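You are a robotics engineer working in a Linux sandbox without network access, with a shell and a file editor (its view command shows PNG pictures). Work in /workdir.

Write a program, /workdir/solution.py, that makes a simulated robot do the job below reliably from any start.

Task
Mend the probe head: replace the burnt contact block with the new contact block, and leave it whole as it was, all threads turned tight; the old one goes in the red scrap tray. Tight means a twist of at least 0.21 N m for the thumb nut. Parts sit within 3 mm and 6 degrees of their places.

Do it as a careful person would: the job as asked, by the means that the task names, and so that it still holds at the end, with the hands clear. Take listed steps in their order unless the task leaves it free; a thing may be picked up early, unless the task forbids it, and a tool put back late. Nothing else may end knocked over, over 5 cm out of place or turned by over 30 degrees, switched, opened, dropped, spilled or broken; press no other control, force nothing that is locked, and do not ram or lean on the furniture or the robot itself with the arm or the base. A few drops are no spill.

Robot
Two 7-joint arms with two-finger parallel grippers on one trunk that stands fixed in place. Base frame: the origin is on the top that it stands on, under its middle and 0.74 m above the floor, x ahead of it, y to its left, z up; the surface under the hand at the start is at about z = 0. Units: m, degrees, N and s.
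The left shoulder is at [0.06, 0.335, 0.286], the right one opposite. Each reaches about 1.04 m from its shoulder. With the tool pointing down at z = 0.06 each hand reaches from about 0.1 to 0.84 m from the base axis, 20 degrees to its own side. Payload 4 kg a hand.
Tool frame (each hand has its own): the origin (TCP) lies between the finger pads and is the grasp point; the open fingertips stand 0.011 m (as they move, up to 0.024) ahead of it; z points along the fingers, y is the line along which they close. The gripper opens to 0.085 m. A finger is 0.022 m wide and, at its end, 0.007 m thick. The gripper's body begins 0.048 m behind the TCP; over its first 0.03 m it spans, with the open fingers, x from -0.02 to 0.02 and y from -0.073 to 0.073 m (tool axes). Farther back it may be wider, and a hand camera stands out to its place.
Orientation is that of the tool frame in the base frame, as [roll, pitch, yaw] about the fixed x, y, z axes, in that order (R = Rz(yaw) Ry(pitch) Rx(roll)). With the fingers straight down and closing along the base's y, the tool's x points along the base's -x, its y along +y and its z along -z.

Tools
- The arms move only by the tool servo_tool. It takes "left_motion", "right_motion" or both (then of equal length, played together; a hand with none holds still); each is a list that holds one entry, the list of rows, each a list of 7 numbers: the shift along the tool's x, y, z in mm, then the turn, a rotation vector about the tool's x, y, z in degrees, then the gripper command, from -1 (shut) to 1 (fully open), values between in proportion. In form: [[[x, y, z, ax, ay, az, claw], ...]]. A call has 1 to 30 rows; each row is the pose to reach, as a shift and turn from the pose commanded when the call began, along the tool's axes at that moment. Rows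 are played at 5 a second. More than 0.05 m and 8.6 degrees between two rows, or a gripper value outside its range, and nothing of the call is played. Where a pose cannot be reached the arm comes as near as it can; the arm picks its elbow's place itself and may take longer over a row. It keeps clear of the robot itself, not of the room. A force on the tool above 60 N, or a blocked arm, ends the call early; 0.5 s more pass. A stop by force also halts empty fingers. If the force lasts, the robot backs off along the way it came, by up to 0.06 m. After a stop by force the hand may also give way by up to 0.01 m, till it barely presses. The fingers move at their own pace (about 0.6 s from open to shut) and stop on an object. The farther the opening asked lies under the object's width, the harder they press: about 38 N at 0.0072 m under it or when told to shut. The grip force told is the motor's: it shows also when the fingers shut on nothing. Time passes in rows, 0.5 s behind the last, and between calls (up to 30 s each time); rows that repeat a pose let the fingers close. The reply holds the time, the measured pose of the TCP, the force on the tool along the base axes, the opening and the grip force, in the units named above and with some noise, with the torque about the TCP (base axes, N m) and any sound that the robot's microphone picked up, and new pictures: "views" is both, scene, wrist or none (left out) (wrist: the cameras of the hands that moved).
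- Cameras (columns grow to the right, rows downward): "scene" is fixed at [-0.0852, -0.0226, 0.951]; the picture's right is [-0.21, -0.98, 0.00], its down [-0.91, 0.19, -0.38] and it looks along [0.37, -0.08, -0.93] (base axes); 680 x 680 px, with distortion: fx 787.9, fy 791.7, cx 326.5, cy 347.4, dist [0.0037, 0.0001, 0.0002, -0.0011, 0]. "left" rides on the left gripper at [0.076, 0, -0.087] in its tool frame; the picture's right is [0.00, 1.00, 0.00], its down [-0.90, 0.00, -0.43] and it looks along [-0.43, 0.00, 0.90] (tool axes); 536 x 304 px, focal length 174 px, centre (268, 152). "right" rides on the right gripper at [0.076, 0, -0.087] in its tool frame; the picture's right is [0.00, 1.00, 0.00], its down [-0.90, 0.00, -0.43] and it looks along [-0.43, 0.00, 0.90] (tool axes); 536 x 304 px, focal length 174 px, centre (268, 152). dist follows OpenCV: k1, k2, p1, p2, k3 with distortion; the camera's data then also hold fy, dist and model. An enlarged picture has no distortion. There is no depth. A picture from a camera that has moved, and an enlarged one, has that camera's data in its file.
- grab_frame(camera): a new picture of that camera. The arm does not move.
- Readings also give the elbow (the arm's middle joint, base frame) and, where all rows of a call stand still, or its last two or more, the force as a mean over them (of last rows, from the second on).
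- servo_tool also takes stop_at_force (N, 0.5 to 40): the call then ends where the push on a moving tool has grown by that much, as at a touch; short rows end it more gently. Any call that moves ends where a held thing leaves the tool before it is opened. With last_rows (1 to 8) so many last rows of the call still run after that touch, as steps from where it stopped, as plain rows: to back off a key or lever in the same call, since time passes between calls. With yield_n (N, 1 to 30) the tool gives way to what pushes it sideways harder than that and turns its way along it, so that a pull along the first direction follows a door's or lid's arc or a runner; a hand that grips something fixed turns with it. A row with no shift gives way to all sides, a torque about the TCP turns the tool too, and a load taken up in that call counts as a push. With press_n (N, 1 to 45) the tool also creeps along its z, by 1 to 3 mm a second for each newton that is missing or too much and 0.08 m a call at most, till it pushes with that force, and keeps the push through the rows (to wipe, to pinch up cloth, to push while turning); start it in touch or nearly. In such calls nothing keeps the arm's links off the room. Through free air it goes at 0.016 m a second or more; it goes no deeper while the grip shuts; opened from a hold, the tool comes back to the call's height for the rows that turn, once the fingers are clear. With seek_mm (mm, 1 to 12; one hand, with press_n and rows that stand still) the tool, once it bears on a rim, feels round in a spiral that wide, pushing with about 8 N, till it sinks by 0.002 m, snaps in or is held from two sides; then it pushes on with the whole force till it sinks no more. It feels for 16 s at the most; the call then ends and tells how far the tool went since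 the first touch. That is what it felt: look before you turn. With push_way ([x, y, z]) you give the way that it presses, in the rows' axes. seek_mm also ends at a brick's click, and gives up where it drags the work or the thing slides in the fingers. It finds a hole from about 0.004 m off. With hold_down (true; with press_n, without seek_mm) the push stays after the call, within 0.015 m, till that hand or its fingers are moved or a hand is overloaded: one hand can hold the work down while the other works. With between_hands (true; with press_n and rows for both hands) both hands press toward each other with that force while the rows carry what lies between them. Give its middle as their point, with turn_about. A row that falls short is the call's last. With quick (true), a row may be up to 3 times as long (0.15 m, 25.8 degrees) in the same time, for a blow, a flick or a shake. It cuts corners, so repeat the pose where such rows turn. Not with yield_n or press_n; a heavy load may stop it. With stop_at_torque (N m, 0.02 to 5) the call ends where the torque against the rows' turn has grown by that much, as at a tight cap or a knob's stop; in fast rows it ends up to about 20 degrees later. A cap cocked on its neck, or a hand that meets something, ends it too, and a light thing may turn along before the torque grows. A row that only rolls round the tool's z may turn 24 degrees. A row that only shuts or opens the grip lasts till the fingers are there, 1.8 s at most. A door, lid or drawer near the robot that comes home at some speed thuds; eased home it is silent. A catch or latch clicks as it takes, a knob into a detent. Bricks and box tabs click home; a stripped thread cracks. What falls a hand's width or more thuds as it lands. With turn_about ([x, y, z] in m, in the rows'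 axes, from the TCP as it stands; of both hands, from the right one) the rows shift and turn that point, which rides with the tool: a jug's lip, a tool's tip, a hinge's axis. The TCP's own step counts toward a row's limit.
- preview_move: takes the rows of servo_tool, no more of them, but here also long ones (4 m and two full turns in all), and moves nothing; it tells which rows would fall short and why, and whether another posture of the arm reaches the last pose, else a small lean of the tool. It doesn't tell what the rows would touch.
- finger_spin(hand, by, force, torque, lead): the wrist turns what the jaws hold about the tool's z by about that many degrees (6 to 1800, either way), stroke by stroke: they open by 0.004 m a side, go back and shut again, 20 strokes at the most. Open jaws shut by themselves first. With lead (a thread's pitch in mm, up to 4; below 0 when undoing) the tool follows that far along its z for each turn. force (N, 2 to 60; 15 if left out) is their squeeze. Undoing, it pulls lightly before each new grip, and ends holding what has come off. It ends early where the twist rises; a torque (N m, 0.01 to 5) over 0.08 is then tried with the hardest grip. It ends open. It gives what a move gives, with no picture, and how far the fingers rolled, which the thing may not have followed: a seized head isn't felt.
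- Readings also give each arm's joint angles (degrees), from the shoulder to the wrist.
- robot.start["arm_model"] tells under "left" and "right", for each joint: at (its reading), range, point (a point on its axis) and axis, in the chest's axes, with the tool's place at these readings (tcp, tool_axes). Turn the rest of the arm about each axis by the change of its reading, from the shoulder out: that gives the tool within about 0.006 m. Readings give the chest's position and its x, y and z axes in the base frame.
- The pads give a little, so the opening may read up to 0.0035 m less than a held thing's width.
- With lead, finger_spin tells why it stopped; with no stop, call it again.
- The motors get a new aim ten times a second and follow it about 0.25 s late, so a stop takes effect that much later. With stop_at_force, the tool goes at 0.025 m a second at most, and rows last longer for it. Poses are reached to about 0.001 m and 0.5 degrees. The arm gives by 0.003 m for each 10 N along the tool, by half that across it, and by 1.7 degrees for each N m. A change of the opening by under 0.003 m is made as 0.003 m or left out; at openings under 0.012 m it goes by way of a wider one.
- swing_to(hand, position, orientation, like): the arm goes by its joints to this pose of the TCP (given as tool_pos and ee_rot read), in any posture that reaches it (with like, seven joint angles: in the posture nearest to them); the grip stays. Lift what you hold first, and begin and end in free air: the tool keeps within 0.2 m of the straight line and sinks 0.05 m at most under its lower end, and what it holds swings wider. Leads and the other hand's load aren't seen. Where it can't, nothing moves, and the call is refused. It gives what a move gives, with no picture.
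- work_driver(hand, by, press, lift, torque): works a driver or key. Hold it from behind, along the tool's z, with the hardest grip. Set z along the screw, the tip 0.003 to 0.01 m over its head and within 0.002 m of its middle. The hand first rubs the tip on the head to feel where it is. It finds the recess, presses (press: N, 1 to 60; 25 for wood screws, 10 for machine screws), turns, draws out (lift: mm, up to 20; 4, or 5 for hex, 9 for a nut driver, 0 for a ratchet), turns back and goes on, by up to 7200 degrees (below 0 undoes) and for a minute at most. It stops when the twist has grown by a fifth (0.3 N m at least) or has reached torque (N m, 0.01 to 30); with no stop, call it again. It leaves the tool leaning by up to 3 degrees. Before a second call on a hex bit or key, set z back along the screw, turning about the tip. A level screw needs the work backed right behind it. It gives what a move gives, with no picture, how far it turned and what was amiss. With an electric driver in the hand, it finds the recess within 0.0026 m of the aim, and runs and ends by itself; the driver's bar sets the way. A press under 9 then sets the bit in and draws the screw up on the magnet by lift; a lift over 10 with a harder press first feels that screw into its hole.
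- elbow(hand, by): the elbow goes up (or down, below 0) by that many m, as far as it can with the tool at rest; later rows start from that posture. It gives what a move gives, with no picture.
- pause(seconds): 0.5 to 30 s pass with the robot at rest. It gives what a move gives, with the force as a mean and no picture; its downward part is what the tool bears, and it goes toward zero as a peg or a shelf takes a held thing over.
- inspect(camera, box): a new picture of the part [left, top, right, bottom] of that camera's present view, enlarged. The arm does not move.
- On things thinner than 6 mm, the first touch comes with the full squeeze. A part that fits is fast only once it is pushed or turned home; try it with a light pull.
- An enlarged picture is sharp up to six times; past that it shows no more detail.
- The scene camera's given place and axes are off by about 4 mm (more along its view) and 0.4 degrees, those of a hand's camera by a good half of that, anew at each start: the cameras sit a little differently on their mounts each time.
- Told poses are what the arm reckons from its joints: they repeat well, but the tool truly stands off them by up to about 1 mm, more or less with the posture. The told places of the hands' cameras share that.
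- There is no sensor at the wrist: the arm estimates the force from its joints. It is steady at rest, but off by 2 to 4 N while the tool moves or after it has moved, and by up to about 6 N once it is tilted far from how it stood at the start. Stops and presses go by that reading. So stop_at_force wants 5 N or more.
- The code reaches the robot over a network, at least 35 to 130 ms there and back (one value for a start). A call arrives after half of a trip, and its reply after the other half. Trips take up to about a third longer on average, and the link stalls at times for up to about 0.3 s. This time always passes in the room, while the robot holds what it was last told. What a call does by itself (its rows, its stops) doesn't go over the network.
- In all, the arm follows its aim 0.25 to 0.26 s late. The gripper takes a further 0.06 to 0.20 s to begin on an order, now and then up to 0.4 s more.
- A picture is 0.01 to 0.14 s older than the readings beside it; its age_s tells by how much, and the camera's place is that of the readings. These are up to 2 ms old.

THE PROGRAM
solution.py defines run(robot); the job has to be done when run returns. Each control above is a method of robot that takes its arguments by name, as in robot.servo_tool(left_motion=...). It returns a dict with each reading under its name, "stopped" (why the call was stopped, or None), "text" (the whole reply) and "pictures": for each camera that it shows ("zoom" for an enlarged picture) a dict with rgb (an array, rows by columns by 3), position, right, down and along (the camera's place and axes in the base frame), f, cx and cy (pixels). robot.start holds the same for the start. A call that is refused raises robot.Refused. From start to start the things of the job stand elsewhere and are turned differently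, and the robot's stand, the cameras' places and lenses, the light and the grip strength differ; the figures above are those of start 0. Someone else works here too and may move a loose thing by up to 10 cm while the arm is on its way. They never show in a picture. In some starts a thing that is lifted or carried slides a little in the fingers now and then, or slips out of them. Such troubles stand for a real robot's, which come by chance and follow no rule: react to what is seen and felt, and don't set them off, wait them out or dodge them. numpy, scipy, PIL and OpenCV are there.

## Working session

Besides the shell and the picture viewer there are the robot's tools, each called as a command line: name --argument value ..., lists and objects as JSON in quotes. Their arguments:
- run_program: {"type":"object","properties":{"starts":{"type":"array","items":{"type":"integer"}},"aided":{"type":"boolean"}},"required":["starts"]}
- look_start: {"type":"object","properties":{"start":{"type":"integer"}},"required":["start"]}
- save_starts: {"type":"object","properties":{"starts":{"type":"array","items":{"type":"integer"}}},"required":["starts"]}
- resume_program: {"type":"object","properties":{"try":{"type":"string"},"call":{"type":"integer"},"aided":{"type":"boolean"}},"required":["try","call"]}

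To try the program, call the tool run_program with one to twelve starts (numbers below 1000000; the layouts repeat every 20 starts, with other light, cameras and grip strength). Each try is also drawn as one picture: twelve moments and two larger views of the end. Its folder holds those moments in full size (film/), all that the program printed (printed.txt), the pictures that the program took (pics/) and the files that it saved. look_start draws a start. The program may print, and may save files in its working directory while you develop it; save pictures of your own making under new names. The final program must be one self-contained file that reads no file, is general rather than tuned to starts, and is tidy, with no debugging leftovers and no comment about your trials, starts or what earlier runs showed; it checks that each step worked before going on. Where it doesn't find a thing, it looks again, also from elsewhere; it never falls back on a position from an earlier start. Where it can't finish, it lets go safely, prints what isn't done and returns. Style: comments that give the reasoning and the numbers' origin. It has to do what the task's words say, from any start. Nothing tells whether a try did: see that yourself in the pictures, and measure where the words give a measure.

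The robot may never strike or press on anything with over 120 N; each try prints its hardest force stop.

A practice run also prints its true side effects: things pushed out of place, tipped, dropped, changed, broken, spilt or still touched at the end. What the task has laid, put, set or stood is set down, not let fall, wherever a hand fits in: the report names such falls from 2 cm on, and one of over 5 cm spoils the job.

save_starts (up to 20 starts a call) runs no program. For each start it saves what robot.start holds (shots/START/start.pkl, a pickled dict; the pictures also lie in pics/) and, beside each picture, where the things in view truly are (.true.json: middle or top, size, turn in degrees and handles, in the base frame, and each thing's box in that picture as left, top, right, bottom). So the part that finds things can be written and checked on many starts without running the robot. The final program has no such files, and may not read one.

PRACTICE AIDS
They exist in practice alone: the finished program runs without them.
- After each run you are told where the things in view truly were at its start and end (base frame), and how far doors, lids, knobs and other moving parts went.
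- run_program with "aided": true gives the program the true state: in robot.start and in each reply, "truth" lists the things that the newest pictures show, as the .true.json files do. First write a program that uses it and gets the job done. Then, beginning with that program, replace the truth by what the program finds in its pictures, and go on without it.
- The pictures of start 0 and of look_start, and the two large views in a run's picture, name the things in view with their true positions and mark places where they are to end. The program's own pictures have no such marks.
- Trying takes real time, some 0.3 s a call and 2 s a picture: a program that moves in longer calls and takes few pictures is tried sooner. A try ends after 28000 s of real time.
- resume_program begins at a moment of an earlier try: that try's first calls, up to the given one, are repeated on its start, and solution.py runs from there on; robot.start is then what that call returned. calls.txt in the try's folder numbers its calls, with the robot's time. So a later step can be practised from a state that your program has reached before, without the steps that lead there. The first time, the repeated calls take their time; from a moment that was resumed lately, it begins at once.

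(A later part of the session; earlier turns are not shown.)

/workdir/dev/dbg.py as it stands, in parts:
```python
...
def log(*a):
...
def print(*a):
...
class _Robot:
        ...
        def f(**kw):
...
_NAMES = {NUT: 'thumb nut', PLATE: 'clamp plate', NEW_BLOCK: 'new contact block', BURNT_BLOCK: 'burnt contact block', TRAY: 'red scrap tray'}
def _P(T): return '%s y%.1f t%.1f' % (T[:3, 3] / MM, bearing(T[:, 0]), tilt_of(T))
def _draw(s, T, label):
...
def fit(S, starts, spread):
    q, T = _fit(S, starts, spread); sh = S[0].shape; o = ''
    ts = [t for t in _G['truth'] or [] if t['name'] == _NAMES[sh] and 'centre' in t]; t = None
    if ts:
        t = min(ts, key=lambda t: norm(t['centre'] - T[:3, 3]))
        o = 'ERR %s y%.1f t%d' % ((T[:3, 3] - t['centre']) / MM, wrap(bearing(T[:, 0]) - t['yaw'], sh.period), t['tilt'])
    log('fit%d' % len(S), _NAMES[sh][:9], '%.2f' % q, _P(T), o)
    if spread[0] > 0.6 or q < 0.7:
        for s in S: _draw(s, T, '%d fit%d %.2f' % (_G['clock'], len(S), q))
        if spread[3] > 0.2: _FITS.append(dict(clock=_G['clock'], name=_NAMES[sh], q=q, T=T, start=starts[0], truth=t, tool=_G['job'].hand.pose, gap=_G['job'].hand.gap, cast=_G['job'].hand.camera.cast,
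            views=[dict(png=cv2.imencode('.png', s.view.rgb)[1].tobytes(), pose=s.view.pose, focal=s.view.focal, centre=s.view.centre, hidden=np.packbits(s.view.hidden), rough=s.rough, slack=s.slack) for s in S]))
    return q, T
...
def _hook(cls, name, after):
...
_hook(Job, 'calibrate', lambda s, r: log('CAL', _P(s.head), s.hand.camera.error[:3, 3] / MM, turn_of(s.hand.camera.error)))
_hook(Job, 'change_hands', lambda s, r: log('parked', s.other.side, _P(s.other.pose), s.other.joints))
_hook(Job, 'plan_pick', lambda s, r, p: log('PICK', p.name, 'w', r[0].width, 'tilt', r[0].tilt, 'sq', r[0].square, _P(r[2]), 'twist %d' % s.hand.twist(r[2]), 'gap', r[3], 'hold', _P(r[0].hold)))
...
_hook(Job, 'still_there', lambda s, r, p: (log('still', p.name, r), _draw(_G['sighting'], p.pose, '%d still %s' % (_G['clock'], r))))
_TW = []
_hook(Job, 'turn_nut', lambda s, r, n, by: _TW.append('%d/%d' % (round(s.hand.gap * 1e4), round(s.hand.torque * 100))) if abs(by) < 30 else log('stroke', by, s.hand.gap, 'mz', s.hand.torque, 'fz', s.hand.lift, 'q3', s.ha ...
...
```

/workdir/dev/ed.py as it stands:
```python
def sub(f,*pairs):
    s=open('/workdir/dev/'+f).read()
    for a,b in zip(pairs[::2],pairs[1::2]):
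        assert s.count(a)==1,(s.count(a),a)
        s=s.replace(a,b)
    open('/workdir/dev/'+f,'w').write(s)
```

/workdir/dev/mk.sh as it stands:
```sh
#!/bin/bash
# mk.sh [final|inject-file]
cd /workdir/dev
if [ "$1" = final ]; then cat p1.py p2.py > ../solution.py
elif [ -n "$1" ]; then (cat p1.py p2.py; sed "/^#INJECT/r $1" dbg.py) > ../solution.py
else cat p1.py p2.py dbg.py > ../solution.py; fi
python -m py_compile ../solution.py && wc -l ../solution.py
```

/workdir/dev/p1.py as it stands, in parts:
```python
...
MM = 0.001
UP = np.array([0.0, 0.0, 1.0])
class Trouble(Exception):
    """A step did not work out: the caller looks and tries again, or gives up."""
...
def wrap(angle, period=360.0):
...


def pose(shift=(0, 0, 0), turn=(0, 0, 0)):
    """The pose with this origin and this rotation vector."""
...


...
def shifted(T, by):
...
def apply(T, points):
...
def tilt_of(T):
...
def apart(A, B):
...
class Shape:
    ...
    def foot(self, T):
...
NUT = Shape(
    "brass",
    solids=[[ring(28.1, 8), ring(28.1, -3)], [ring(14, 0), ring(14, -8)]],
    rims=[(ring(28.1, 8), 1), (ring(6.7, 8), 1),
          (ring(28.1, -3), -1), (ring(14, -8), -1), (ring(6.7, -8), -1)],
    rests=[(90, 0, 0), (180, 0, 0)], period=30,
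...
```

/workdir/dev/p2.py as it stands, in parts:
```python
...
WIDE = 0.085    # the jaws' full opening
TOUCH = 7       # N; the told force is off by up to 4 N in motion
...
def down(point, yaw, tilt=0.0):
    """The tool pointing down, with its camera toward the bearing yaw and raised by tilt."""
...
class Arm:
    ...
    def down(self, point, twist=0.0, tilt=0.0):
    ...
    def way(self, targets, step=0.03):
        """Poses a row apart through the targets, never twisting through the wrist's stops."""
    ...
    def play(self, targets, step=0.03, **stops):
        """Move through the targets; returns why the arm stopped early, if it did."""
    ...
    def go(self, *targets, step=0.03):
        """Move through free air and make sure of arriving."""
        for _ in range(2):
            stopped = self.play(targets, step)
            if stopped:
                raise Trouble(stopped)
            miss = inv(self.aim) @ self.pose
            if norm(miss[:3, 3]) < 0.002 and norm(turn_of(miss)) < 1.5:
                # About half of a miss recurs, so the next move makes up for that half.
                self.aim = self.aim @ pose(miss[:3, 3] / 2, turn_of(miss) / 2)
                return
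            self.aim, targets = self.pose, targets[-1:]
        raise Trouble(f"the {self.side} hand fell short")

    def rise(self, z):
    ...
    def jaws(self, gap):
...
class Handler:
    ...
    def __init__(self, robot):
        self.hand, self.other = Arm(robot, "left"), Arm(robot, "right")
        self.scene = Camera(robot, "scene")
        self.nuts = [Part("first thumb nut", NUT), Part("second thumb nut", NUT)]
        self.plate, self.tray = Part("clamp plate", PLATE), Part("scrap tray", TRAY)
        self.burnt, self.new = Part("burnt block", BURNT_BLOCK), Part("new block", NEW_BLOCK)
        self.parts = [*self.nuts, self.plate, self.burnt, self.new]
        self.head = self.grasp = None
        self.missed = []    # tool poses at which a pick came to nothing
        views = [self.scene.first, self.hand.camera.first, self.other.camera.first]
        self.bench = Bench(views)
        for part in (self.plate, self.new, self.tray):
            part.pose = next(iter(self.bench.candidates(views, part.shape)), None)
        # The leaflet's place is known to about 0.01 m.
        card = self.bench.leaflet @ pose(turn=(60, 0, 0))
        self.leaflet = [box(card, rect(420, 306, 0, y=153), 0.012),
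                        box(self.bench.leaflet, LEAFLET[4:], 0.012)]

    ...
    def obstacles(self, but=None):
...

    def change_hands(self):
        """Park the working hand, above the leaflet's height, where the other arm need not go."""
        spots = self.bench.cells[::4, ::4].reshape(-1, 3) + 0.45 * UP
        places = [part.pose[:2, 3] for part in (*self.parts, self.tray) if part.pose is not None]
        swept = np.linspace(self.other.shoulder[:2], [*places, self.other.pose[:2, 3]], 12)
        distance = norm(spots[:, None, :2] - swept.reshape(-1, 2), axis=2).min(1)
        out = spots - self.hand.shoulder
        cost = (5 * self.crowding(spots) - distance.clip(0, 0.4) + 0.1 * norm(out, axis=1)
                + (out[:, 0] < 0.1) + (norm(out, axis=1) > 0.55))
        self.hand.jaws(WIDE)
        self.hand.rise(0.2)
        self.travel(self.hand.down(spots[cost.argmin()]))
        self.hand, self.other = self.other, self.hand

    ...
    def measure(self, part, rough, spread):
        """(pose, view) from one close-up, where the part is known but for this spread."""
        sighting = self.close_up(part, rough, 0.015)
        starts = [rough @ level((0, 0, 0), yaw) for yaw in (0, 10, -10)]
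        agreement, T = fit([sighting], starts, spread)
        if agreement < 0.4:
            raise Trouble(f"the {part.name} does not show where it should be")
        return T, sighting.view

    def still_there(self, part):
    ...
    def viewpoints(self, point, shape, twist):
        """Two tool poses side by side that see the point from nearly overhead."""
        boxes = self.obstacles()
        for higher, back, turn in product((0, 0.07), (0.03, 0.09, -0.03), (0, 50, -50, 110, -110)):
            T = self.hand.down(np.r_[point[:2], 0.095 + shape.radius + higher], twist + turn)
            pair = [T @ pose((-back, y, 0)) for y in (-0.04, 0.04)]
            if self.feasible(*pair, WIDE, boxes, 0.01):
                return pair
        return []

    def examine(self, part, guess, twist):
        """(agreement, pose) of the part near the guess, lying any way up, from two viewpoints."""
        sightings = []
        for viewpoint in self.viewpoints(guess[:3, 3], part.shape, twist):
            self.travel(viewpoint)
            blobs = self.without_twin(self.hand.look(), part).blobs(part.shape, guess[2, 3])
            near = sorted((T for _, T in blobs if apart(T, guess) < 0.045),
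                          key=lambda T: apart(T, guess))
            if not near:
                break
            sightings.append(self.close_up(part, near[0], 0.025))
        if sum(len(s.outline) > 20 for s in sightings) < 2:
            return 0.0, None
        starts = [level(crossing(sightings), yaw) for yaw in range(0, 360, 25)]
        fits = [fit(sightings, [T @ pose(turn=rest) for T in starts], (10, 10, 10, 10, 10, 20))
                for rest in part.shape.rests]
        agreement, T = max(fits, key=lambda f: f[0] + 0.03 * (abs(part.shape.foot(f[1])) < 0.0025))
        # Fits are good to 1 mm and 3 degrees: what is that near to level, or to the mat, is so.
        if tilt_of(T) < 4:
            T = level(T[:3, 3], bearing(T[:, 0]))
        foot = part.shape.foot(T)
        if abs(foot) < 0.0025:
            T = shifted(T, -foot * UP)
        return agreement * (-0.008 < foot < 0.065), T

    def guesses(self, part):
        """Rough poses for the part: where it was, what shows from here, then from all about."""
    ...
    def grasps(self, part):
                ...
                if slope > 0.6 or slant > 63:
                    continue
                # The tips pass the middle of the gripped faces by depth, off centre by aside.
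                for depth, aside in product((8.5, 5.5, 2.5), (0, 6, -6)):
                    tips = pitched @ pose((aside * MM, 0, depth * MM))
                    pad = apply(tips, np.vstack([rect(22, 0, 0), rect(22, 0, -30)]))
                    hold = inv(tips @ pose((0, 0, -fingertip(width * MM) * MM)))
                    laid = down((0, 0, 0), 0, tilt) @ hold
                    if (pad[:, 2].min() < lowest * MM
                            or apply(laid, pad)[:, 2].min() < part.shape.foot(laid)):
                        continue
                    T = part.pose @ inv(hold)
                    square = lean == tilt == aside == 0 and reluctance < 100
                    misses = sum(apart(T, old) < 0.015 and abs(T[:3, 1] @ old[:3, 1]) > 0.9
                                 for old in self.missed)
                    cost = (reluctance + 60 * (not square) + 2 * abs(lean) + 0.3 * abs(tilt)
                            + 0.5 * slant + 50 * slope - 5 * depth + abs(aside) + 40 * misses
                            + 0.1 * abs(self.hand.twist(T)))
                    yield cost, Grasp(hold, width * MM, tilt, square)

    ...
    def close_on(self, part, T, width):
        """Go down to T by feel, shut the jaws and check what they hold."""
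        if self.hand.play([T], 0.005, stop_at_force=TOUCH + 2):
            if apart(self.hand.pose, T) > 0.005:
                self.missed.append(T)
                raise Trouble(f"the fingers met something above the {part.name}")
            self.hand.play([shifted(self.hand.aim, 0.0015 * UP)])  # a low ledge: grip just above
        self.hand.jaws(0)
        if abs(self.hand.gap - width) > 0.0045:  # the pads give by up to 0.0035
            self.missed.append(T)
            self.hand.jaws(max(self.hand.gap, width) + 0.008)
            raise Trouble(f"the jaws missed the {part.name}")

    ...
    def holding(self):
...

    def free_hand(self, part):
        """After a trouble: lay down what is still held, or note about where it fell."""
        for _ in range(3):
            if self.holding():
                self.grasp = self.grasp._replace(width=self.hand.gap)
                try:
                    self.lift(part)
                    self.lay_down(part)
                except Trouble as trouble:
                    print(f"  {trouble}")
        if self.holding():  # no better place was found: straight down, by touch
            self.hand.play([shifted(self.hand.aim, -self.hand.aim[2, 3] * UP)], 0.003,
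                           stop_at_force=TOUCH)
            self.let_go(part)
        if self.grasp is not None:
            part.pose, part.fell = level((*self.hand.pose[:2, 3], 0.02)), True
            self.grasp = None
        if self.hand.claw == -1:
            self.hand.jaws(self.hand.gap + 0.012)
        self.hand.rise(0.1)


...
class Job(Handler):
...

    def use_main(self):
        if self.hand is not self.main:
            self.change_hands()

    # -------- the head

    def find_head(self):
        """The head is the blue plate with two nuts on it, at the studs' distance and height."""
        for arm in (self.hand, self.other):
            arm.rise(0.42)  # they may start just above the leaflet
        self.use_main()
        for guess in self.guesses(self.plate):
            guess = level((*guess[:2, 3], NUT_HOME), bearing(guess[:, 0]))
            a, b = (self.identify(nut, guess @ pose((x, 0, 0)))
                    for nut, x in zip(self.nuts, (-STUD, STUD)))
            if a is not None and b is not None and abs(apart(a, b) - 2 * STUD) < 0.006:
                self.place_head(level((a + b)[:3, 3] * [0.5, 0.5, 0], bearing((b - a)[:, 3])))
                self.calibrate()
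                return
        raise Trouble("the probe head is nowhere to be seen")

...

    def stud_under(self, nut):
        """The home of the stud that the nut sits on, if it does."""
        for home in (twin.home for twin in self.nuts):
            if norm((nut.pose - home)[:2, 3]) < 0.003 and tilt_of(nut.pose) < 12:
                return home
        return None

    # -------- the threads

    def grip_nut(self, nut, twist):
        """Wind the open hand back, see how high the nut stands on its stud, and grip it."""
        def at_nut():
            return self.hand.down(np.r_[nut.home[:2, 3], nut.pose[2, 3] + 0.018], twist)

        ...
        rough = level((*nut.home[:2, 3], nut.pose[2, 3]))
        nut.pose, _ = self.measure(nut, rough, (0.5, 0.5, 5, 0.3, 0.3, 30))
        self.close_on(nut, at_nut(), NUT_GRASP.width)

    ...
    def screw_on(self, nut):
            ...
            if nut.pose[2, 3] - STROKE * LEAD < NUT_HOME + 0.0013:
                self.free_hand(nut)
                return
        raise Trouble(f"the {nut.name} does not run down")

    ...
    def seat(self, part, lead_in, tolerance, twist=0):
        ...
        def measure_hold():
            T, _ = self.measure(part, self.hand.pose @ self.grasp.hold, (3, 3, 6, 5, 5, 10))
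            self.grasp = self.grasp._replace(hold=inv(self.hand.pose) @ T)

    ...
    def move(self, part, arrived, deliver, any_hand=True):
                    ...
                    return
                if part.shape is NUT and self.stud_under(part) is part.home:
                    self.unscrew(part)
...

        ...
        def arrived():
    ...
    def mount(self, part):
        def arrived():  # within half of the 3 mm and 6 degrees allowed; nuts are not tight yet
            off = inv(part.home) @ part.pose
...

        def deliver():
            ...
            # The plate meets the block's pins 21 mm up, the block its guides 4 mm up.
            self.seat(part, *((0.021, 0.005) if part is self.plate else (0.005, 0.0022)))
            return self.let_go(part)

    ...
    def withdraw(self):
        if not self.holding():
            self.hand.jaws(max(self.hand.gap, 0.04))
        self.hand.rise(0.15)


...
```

View /workdir/runs/019_start17/film.png

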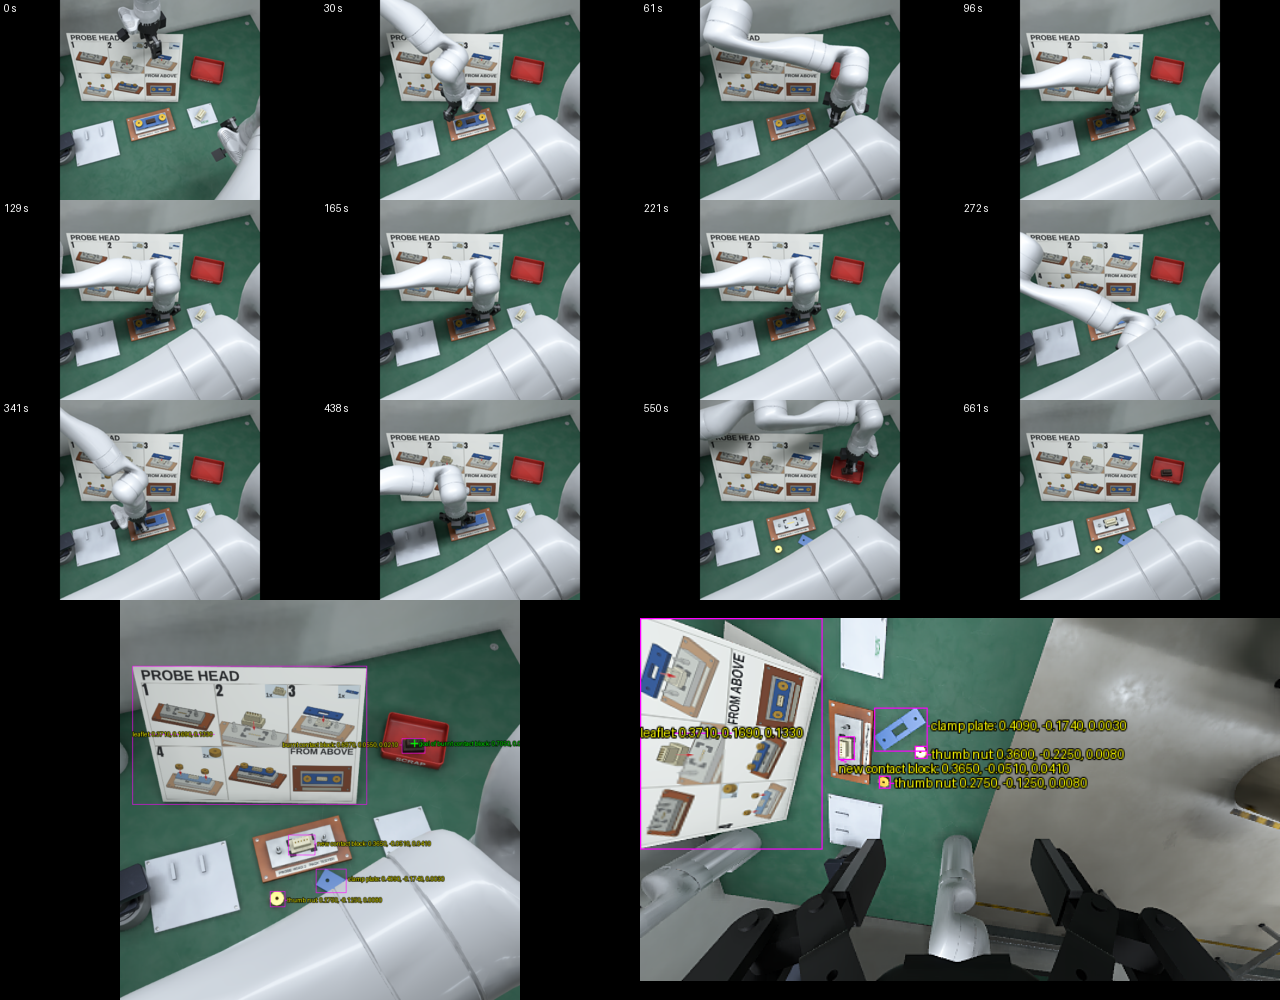

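```bash
cd /workdir/dev && python - <<'E'
from ed import sub
sub('p2.py',
'''        return all(int(row) < len(poses) - 1 for row in re.findall(r"row (\\d+)", text))
''',
'''        short = re.search(r"row (\\d+, )*(\\d+)", text)  # the rows that would fall short
        return not short or int(short[2]) < len(poses) - 1
''',
'''        """Move through free air and make sure of arriving."""''',
'''        """Move through free air, as near to the last target as the arm gets."""''',
'''            self.aim, targets = self.pose, targets[-1:]
        raise Trouble(f"the {self.side} hand fell short")
''','''            self.aim, targets = self.pose, targets[-1:]
''',
'''        self.head = self.grasp = None
''','''        self.head = None
        self.held = self.grasp = None   # the part last gripped, and how it is held if it still is
        self.troubles = Trouble, robot.Refused
''',
'''        self.missed = []    # tool poses at which a pick came to nothing''',
'''        self.missed = []                # tool poses at which a pick came to nothing''',
'''    def change_hands(self):
        """Park the working hand, above the leaflet's height, where the other arm need not go."""
''','''    def use(self, arm):
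        """Work with this arm; the other parks above the leaflet's height, out of its way."""
        if arm is self.hand:
            return
''',
'''                + (out[:, 0] < 0.1) + (norm(out, axis=1) > 0.55))''',
'''                + (out[:, 0] < 0.1) + (norm(out, axis=1) > 0.5))  # its reach at this height''',
'''        """(pose, view) from one close-up, where the part is known but for this spread."""''',
'''        """The part's pose from one close-up, where it is known but for this spread."""''',
'''        return T, sighting.view
''','''        return T
''',
'''        """Two tool poses side by side that see the point from nearly overhead."""
        boxes = self.obstacles()
        for higher, back, turn in product((0, 0.07), (0.03, 0.09, -0.03), (0, 50, -50, 110, -110)):
            T = self.hand.down(np.r_[point[:2], 0.095 + shape.radius + higher], twist + turn)
            pair = [T @ pose((-back, y, 0)) for y in (-0.04, 0.04)]
''','''        """Two tool poses side by side that see the point, from as nearly overhead as may be."""
        boxes = self.obstacles()
        stands = ((0.03, 0), (0.09, 0), (-0.03, 0), (0.14, 30), (-0.1, -15))
        for (back, tilt), higher, turn in product(stands, (0, 0.07), (0, 50, -50, 110, -110)):
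            T = self.hand.down(np.r_[point[:2], 0.095 + shape.radius + higher], twist + turn)
            pair = [T @ pose((-back, y, 0), (0, tilt, 0)) for y in (-0.04, 0.04)]
''',
'''        fits = [fit(sightings, [T @ pose(turn=rest) for T in starts], (10, 10, 10, 10, 10, 20))
                for rest in part.shape.rests]
        agreement, T = max(fits, key=lambda f: f[0] + 0.03 * (abs(part.shape.foot(f[1])) < 0.0025))
''','''        ways = [((0, 0, 0), 0.001)] + [(rest, 10) for rest in part.shape.rests]  # level, or not
        fits = [fit(sightings, [T @ pose(turn=rest) for T in starts], (10, 10, 10, lean, lean, 20))
                for rest, lean in ways]
        # Between fits that are about as good, things lie flat, and on the mat.
        agreement, T = max(fits, key=lambda f: f[0] + 0.04 * (abs(wrap(tilt_of(f[1]), 180)) < 2)
                           + 0.03 * (abs(part.shape.foot(f[1])) < 0.0025))
''',
'''                    if (pad[:, 2].min() < lowest * MM
                            or apply(laid, pad)[:, 2].min() < part.shape.foot(laid)):
                        continue
                    T = part.pose @ inv(hold)
                    square = lean == tilt == aside == 0 and reluctance < 100
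''','''                    square = lean == tilt == aside == 0 and reluctance < 100
                    # For a full hold on the thin plate, the tips may stand 3 mm under it.
                    under = part.shape.foot(laid) - apply(laid, pad)[:, 2].min()
                    if pad[:, 2].min() < lowest * MM or under > 0.003 * square:
                        continue
                    T = part.pose @ inv(hold)
''',
'''        if self.hand.play([T], 0.005, stop_at_force=TOUCH + 2):
            if apart(self.hand.pose, T) > 0.005:
                self.missed.append(T)
                raise Trouble(f"the fingers met something above the {part.name}")
            self.hand.play([shifted(self.hand.aim, 0.0015 * UP)])  # a low ledge: grip just above
        self.hand.jaws(0)
''','''        touched = self.hand.play([T], 0.005, stop_at_force=TOUCH + 2)
        if apart(self.hand.pose, T) > 0.005:
            self.missed.append(T)
            raise Trouble(f"the fingers did not get down to the {part.name}")
        if touched:
            self.hand.play([shifted(self.hand.aim, 0.0015 * UP)])  # a low ledge: grip just above
        self.held = part
        self.hand.jaws(0)
''',
'''    def free_hand(self, part):
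        """After a trouble: lay down what is still held, or note about where it fell."""
        for _ in range(3):
''','''    def free_hand(self):
        """Lay down what is still carried, or note about where it fell; open and draw back."""
        part = self.held
        for _ in range(3):
''',
'''                except Trouble as trouble:
                    print(f"  {trouble}")
        if self.holding():''','''                except self.troubles as trouble:
                    print(f"  {trouble}")
        if self.holding():''',
'''    def use_main(self):
        if self.hand is not self.main:
            self.change_hands()

''','',
'''        self.use_main()
        for guess in self.guesses(self.plate):''','''        self.use(self.main)
        for guess in self.guesses(self.plate):''',
'''    def stud_under(self, nut):
        """The home of the stud that the nut sits on, if it does."""
        for home in (twin.home for twin in self.nuts):
            if norm((nut.pose - home)[:2, 3]) < 0.003 and tilt_of(nut.pose) < 12:
                return home
        return None

''','',
'''        nut.pose, _ = self.measure(''','''        nut.pose = self.measure(''',
'''                self.free_hand(nut)
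                return
''','''                self.free_hand()
                return
''',
'''        self.free_hand(nut)
        return len(gaps)''','''        self.free_hand()
        return len(gaps)''',
'''            except Trouble as trouble:
                print(f"  {trouble}")
                self.free_hand(nut)
''','''            except self.troubles as trouble:
                print(f"  {trouble}")
                self.free_hand()
''',
'''            T, _ = self.measure(part, self.hand.pose @ self.grasp.hold, (3, 3, 6, 5, 5, 10))''',
'''            T = self.measure(part, self.hand.pose @ self.grasp.hold, (1.5, 1.5, 5, 1.5, 1.5, 10))''',
'''        self.use_main()
        self.missed = []
        for _ in range(12):
            try:
                self.hand.jaws(WIDE)
''','''        arm, self.missed = self.main, []
        for _ in range(12):
            try:
                self.free_hand()
                self.use(arm)
                self.hand.jaws(WIDE)
''',
'''                if part.shape is NUT and self.stud_under(part) is part.home:''',
'''                if part.shape is NUT and norm((part.pose - part.home)[:2, 3]) < 0.003:''',
'''                    self.use_main()
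            except Trouble as trouble:
                print(f"  {trouble}")
                self.free_hand(part)
                if isinstance(trouble, OutOfReach):
                    self.change_hands()
''','''                    arm = self.main
            except self.troubles as trouble:
                print(f"  {trouble}")
                if isinstance(trouble, OutOfReach):
                    arm = self.other
''',
'''        def arrived():  # within half of the 3 mm and 6 degrees allowed; nuts are not tight yet''',
'''        def arrived():  # inside the 3 mm and 6 degrees allowed, even before it is clamped''',
'''((0.021, 0.005) if part is self.plate else (0.005, 0.0022))''','''((0.021, 0.006) if part is self.plate else (0.005, 0.003))''',
'''        if not self.holding():
            self.hand.jaws(max(self.hand.gap, 0.04))
        self.hand.rise(0.15)
''','''        try:
            self.free_hand()
            self.hand.rise(0.15)
        except self.troubles as trouble:
            print(f"The {self.hand.side} hand could not draw clear: {trouble}")
''')
sub('dbg.py',
'''_hook(Job, 'change_hands', lambda s, r: log('parked', s.other.side, _P(s.other.pose), s.other.joints))''',
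'''_hook(Job, 'use', lambda s, r, a: (log('parked', s.other.side, _P(s.other.pose), s.other.joints), _G.update(arm=a)) if _G.get('arm') is not a else 0)''',
'''    log('fit%d' % len(S), _NAMES[sh][:9], '%.2f' % q, _P(T), o)
    if spread[0] > 0.6 or q < 0.7:
        for s in S: _draw(s, T, '%d fit%d %.2f' % (_G['clock'], len(S), q))
        if spread[3] > 0.2: _FITS''',
'''    log('fit%d' % len(S), _NAMES[sh][:9], '%.2f' % q, _P(T), o)
    if len(S) > 1: _G['S'] = S
    if (spread[0] > 0.6 or q < 0.65) and (len(S) == 1 or spread[3] < 0.01):
        if len(S) == 1 and spread[3] > 0.2: _draw(S[0], T, '%d fit%d %.2f' % (_G['clock'], len(S), q))
        if spread[3] != 0.1: _FITS''',
'''_TW = []''','''def _ex(s, r, p, g, tw):
    log('EXAM', p.name, tw, '%.2f' % r[0], None if r[1] is None else _P(r[1]))
    if r[1] is not None:
        for k in _G['S']: _draw(k, r[1], '%d exam %.2f' % (_G['clock'], r[0]))
_hook(Job, 'examine', _ex)
_TW = []''')
E
./mk.sh; grep -n "use_main\|change_hands\|stud_under" p2.py; rm -rf ../runs/00* ../runs/01[0-7]*
```

```text
1406 ../solution.py
```

run_program --starts '[14,18,19,20,25,32,37,41,22,27,28,29]'

```text
start 14: the program ran to its end; ended at 1166 s after 741 calls; force stops 0; side effects: none; picture: runs/020_start14/film.png
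truly, at the start (base frame, m): new contact block middle [0.141, 0.212, 0.017], turned -57.0 degrees; clamp plate middle [0.288, 0.178, 0.039], turned -86.0 degrees; thumb nut middle [0.285, 0.225, 0.05], turned -86.0 degrees; thumb nut middle [0.291, 0.13, 0.05], turned -86.0 degrees; burnt contact block middle [0.288, 0.178, 0.04], turned -86.0 degrees; red scrap tray top [0.455, -0.157, 0.004], turned -85.0 degrees; red scrap tray middle [0.455, -0.157, 0.015], turned -85.0 degrees; leaflet middle [0.554, 0.29, 0.133], turned -76.0 degrees
truly, at the end (base frame, m): new contact block middle [0.287, 0.177, 0.04], turned 94.0 degrees; clamp plate middle [0.287, 0.178, 0.039], turned -86.0 degrees; thumb nut middle [0.285, 0.226, 0.05], turned 120.0 degrees; thumb nut middle [0.291, 0.13, 0.05], turned -6.0 degrees; burnt contact block middle [0.455, -0.157, 0.021], turned -156.0 degrees; red scrap tray top [0.455, -0.157, 0.004], turned -85.0 degrees; red scrap tray middle [0.455, -0.157, 0.015], turned -85.0 degrees
213   stopped in row 9 (right hand): the held thing left the tool; the commanded pose is now the measured one
662   the first thumb nut does not show where it should be
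clock 1165 calls 741 real 883

start 18: the program ran to its end; ended at 1060 s after 619 calls; force stops 0; side effects: none; picture: runs/020_start18/film.png
truly, at the start (base frame, m): new contact block middle [0.142, 0.182, 0.017], turned -51.0 degrees; clamp plate middle [0.275, 0.148, 0.039], turned -98.0 degrees; thumb nut middle [0.282, 0.196, 0.05], turned -98.0 degrees; thumb nut middle [0.268, 0.101, 0.05], turned -98.0 degrees; burnt contact block middle [0.275, 0.148, 0.04], turned -98.0 degrees; red scrap tray top [0.443, -0.167, 0.004], turned -94.0 degrees; leaflet middle [0.571, 0.222, 0.133], turned -108.0 degrees; red scrap tray middle [0.443, -0.167, 0.015], turned -94.0 degrees
truly, at the end (base frame, m): new contact block middle [0.275, 0.148, 0.04], turned -98.0 degrees; clamp plate middle [0.274, 0.149, 0.039], turned -98.0 degrees; thumb nut middle [0.282, 0.196, 0.05], turned -75.0 degrees; thumb nut middle [0.268, 0.101, 0.05], turned -28.0 degrees; burnt contact block middle [0.443, -0.167, 0.021], turned -156.0 degrees; red scrap tray top [0.443, -0.167, 0.004], turned -94.0 degrees; red scrap tray middle [0.443, -0.167, 0.015], turned -94.0 degrees
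clock 1059 calls 619 real 793

start 19: the program ran to its end; ended at 1094 s after 649 calls; force stops 0; side effects: none; picture: runs/020_start19/film.png
truly, at the start (base frame, m): new contact block middle [0.162, 0.163, 0.017], turned 122.0 degrees; clamp plate middle [0.263, 0.203, 0.039], turned -83.0 degrees; thumb nut middle [0.257, 0.25, 0.05], turned -83.0 degrees; thumb nut middle [0.268, 0.155, 0.05], turned -83.0 degrees; burnt contact block middle [0.263, 0.203, 0.04], turned -83.0 degrees; red scrap tray top [0.46, -0.086, 0.004], turned -99.0 degrees; leaflet middle [0.449, 0.315, 0.133], turned -78.0 degrees; red scrap tray middle [0.46, -0.086, 0.015], turned -99.0 degrees
truly, at the end (base frame, m): new contact block middle [0.262, 0.203, 0.04], turned 97.0 degrees; clamp plate middle [0.262, 0.203, 0.039], turned -83.0 degrees; thumb nut middle [0.257, 0.25, 0.05], turned 156.0 degrees; thumb nut middle [0.268, 0.155, 0.05], turned -29.0 degrees; burnt contact block middle [0.46, -0.085, 0.021], turned -148.0 degrees; red scrap tray top [0.46, -0.086, 0.004], turned -99.0 degrees; red scrap tray middle [0.46, -0.086, 0.015], turned -99.0 degrees
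579   the jaws missed the clamp plate
clock 1093 calls 649 real 803

start 20: the program ran to its end; ended at 1138 s after 704 calls; force stops 0; side effects: none; picture: runs/020_start20/film.png
truly, at the start (base frame, m): new contact block middle [0.157, -0.273, 0.017], turned -51.0 degrees; clamp plate middle [0.29, 0.033, 0.039], turned -101.0 degrees; thumb nut middle [0.299, 0.081, 0.05], turned -101.0 degrees; thumb nut middle [0.281, -0.014, 0.05], turned -101.0 degrees; burnt contact block middle [0.29, 0.033, 0.04], turned -101.0 degrees; red scrap tray top [0.341, -0.28, 0.004], turned -93.0 degrees; red scrap tray middle [0.341, -0.28, 0.015], turned -93.0 degrees; leaflet middle [0.596, -0.071, 0.133], turned -99.0 degrees
truly, at the end (base frame, m): new contact block middle [0.29, 0.033, 0.04], turned -101.0 degrees; clamp plate middle [0.289, 0.033, 0.039], turned -101.0 degrees; thumb nut middle [0.299, 0.081, 0.05], turned 171.0 degrees; thumb nut middle [0.281, -0.014, 0.05], turned -123.0 degrees; burnt contact block middle [0.342, -0.28, 0.021], turned -66.0 degrees; red scrap tray top [0.341, -0.28, 0.004], turned -93.0 degrees; red scrap tray middle [0.341, -0.28, 0.015], turned -93.0 degrees; leaflet middle [0.596, -0.071, 0.133], turned -99.0 degrees
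568   the jaws missed the new block
clock 1138 calls 704 real 861

start 25: the program ran to its end; ended at 1092 s after 634 calls; force stops 0; side effects: none; picture: runs/020_start25/film.png
truly, at the start (base frame, m): new contact block middle [0.219, -0.007, 0.017], turned 112.0 degrees; clamp plate middle [0.349, 0.056, 0.039], turned -100.0 degrees; thumb nut middle [0.357, 0.104, 0.05], turned -100.0 degrees; thumb nut middle [0.341, 0.009, 0.05], turned -100.0 degrees; burnt contact block middle [0.349, 0.056, 0.04], turned -100.0 degrees; red scrap tray top [0.44, -0.291, 0.004], turned -69.0 degrees; leaflet middle [0.59, 0.127, 0.133], turned -83.0 degrees; red scrap tray middle [0.44, -0.291, 0.015], turned -69.0 degrees
truly, at the end (base frame, m): new contact block middle [0.349, 0.056, 0.04], turned 80.0 degrees; clamp plate middle [0.348, 0.057, 0.039], turned -100.0 degrees; thumb nut middle [0.357, 0.104, 0.05], turned -176.0 degrees; thumb nut middle [0.341, 0.009, 0.05], turned -113.0 degrees; burnt contact block middle [0.44, -0.291, 0.021], turned -173.0 degrees; red scrap tray top [0.44, -0.291, 0.004], turned -69.0 degrees; red scrap tray middle [0.44, -0.291, 0.015], turned -69.0 degrees
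clock 1092 calls 634 real 825

start 32: the program ran to its end; ended at 1247 s after 778 calls; force stops 0; side effects: none; picture: runs/020_start32/film.png
truly, at the start (base frame, m): new contact block middle [0.335, 0.021, 0.017], turned 173.0 degrees; clamp plate middle [0.199, 0.031, 0.039], turned -99.0 degrees; thumb nut middle [0.207, 0.078, 0.05], turned -99.0 degrees; thumb nut middle [0.192, -0.017, 0.05], turned -99.0 degrees; burnt contact block middle [0.199, 0.031, 0.04], turned -99.0 degrees; red scrap tray top [0.324, -0.268, 0.004], turned -96.0 degrees; leaflet middle [0.53, 0.06, 0.133], turned -100.0 degrees; red scrap tray middle [0.324, -0.268, 0.015], turned -96.0 degrees
truly, at the end (base frame, m): new contact block middle [0.2, 0.031, 0.04], turned -99.0 degrees; clamp plate middle [0.2, 0.031, 0.039], turned 81.0 degrees; thumb nut middle [0.207, 0.078, 0.05], turned -151.0 degrees; thumb nut middle [0.192, -0.017, 0.05], turned -164.0 degrees; burnt contact block middle [0.324, -0.268, 0.021], turned -166.0 degrees; red scrap tray top [0.324, -0.268, 0.004], turned -96.0 degrees; red scrap tray middle [0.324, -0.268, 0.015], turned -96.0 degrees; leaflet middle [0.53, 0.06, 0.133], turned -100.0 degrees
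633   the right hand cannot get at the clamp plate
clock 1246 calls 778 real 872

start 37: the program ran to its end; ended at 1125 s after 690 calls; force stops 0; side effects: none; picture: runs/020_start37/film.png
truly, at the start (base frame, m): new contact block middle [0.57, -0.108, 0.023], turned 28.0 degrees; clamp plate middle [0.365, -0.051, 0.039], turned -11.0 degrees; thumb nut middle [0.318, -0.042, 0.05], turned -11.0 degrees; thumb nut middle [0.412, -0.06, 0.05], turned -11.0 degrees; burnt contact block middle [0.365, -0.051, 0.04], turned -11.0 degrees; red scrap tray top [0.705, 0.064, 0.004], turned -40.0 degrees; leaflet middle [0.371, 0.169, 0.133], turned -27.0 degrees; red scrap tray middle [0.705, 0.064, 0.015], turned -40.0 degrees
truly, at the end (base frame, m): new contact block middle [0.365, -0.051, 0.04], turned -11.0 degrees; clamp plate middle [0.364, -0.051, 0.039], turned -11.0 degrees; thumb nut middle [0.318, -0.042, 0.05], turned 143.0 degrees; thumb nut middle [0.412, -0.06, 0.05], turned -92.0 degrees; burnt contact block middle [0.704, 0.063, 0.021], turned -23.0 degrees; red scrap tray top [0.705, 0.064, 0.004], turned -40.0 degrees; red scrap tray middle [0.705, 0.064, 0.015], turned -40.0 degrees; leaflet middle [0.371, 0.169, 0.133], turned -27.0 degrees
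clock 1125 calls 690 real 864

start 41: the program ran to its end; ended at 1034 s after 704 calls; force stops 0; side effects: none; picture: runs/020_start41/film.png
truly, at the start (base frame, m): new contact block middle [0.147, 0.005, 0.023], turned 145.0 degrees; clamp plate middle [0.256, 0.131, 0.039], turned -133.0 degrees; thumb nut middle [0.289, 0.167, 0.05], turned -133.0 degrees; thumb nut middle [0.224, 0.096, 0.05], turned -133.0 degrees; burnt contact block middle [0.256, 0.131, 0.04], turned -133.0 degrees; red scrap tray top [0.176, -0.15, 0.004], turned -161.0 degrees; leaflet middle [0.498, 0.024, 0.133], turned -144.0 degrees; red scrap tray middle [0.176, -0.15, 0.015], turned -161.0 degrees
truly, at the end (base frame, m): new contact block middle [0.147, 0.005, 0.023], turned 145.0 degrees; clamp plate middle [0.064, 0.151, 0.003], turned -90.0 degrees; thumb nut middle [0.38, 0.166, 0.008], turned -84.0 degrees; thumb nut middle [0.175, 0.035, 0.008], turned -7.0 degrees; burnt contact block middle [0.474, 0.206, 0.017], turned -37.0 degrees; leaflet middle [0.498, 0.024, 0.133], turned -144.0 degrees
508   the right hand cannot reach into the tray
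557   the left hand cannot reach into the tray
646   the right hand cannot reach into the tray
781   the right hand cannot reach into the tray
828   the left hand cannot reach into the tray
919   the right hand cannot reach into the tray
1031 Stopped: twelve attempts at the burnt block have failed.  Not done: put the burnt block in the tray; fit the new block; fit the clamp plate; screw on 
clock 1033 calls 704 real 735

start 22: the program ran to its end; ended at 1147 s after 695 calls; force stops 0; side effects: none; picture: runs/020_start22/film.png
truly, at the start (base frame, m): new contact block middle [0.138, 0.087, 0.017], turned 125.0 degrees; clamp plate middle [0.277, 0.143, 0.039], turned -75.0 degrees; thumb nut middle [0.265, 0.19, 0.05], turned -75.0 degrees; thumb nut middle [0.289, 0.097, 0.05], turned -75.0 degrees; burnt contact block middle [0.277, 0.143, 0.04], turned -75.0 degrees; red scrap tray top [0.464, -0.121, 0.004], turned -69.0 degrees; leaflet middle [0.486, 0.229, 0.133], turned -86.0 degrees; red scrap tray middle [0.464, -0.121, 0.015], turned -69.0 degrees
truly, at the end (base frame, m): new contact block middle [0.277, 0.143, 0.04], turned 104.0 degrees; clamp plate middle [0.276, 0.144, 0.039], turned -76.0 degrees; thumb nut middle [0.265, 0.19, 0.05], turned 153.0 degrees; thumb nut middle [0.289, 0.097, 0.05], turned -113.0 degrees; burnt contact block middle [0.464, -0.121, 0.021], turned -152.0 degrees; red scrap tray top [0.464, -0.121, 0.004], turned -69.0 degrees; red scrap tray middle [0.464, -0.121, 0.015], turned -69.0 degrees; leaflet middle [0.486, 0.229, 0.133], turned -86.0 degrees
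clock 1146 calls 695 real 854

start 27: the program ran to its end; ended at 1157 s after 704 calls; force stops 0; side effects: none; picture: runs/020_start27/film.png
truly, at the start (base frame, m): new contact block middle [0.194, -0.056, 0.017], turned -171.0 degrees; clamp plate middle [0.256, 0.185, 0.039], turned -78.0 degrees; thumb nut middle [0.247, 0.232, 0.05], turned -78.0 degrees; thumb nut middle [0.266, 0.138, 0.05], turned -78.0 degrees; burnt contact block middle [0.256, 0.185, 0.04], turned -78.0 degrees; red scrap tray top [0.339, -0.178, 0.004], turned -53.0 degrees; red scrap tray middle [0.339, -0.178, 0.015], turned -53.0 degrees; leaflet middle [0.474, 0.27, 0.133], turned -67.0 degrees
truly, at the end (base frame, m): new contact block middle [0.256, 0.185, 0.04], turned -78.0 degrees; clamp plate middle [0.255, 0.186, 0.039], turned -78.0 degrees; thumb nut middle [0.247, 0.232, 0.05], turned -159.0 degrees; thumb nut middle [0.266, 0.138, 0.05], turned -153.0 degrees; burnt contact block middle [0.337, -0.177, 0.021], turned -150.0 degrees; red scrap tray top [0.339, -0.178, 0.004], turned -53.0 degrees; red scrap tray middle [0.339, -0.178, 0.015], turned -53.0 degrees
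clock 1157 calls 704 real 879

start 28: the program ran to its end; ended at 1081 s after 632 calls; force stops 0; side effects: none; picture: runs/020_start28/film.png
truly, at the start (base frame, m): new contact block middle [0.354, 0.203, 0.017], turned 43.0 degrees; clamp plate middle [0.447, 0.076, 0.039], turned -167.0 degrees; thumb nut middle [0.494, 0.087, 0.05], turned -167.0 degrees; thumb nut middle [0.4, 0.065, 0.05], turned -167.0 degrees; burnt contact block middle [0.447, 0.076, 0.04], turned -167.0 degrees; red scrap tray top [0.237, -0.184, 0.004], turned 160.0 degrees; leaflet middle [0.6, -0.19, 0.133], turned -170.0 degrees; red scrap tray middle [0.237, -0.184, 0.015], turned 160.0 degrees
truly, at the end (base frame, m): new contact block middle [0.447, 0.076, 0.04], turned 13.0 degrees; clamp plate middle [0.447, 0.077, 0.039], turned -167.0 degrees; thumb nut middle [0.494, 0.087, 0.05], turned 53.0 degrees; thumb nut middle [0.4, 0.065, 0.05], turned 137.0 degrees; burnt contact block middle [0.237, -0.184, 0.021], turned 109.0 degrees; red scrap tray top [0.237, -0.184, 0.004], turned 160.0 degrees; red scrap tray middle [0.237, -0.184, 0.015], turned 160.0 degrees; leaflet middle [0.6, -0.19, 0.133], turned -170.0 degrees
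clock 1080 calls 632 real 800

start 29: the program ran to its end; ended at 1089 s after 639 calls; force stops 0; side effects: none; picture: runs/020_start29/film.png
truly, at the start (base frame, m): new contact block middle [0.188, -0.11, 0.017], turned -19.0 degrees; clamp plate middle [0.237, 0.203, 0.039], turned -75.0 degrees; thumb nut middle [0.224, 0.249, 0.05], turned -75.0 degrees; thumb nut middle [0.249, 0.156, 0.05], turned -75.0 degrees; burnt contact block middle [0.237, 0.203, 0.04], turned -75.0 degrees; red scrap tray top [0.462, -0.069, 0.004], turned -103.0 degrees; leaflet middle [0.473, 0.354, 0.133], turned -79.0 degrees; red scrap tray middle [0.462, -0.069, 0.015], turned -103.0 degrees
truly, at the end (base frame, m): new contact block middle [0.236, 0.203, 0.04], turned 105.0 degrees; clamp plate middle [0.236, 0.202, 0.039], turned -75.0 degrees; thumb nut middle [0.224, 0.249, 0.05], turned -157.0 degrees; thumb nut middle [0.249, 0.156, 0.05], turned -121.0 degrees; burnt contact block middle [0.462, -0.069, 0.021], turned -146.0 degrees; red scrap tray top [0.462, -0.069, 0.004], turned -103.0 degrees; red scrap tray middle [0.462, -0.069, 0.015], turned -103.0 degrees
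clock 1088 calls 639 real 810
```

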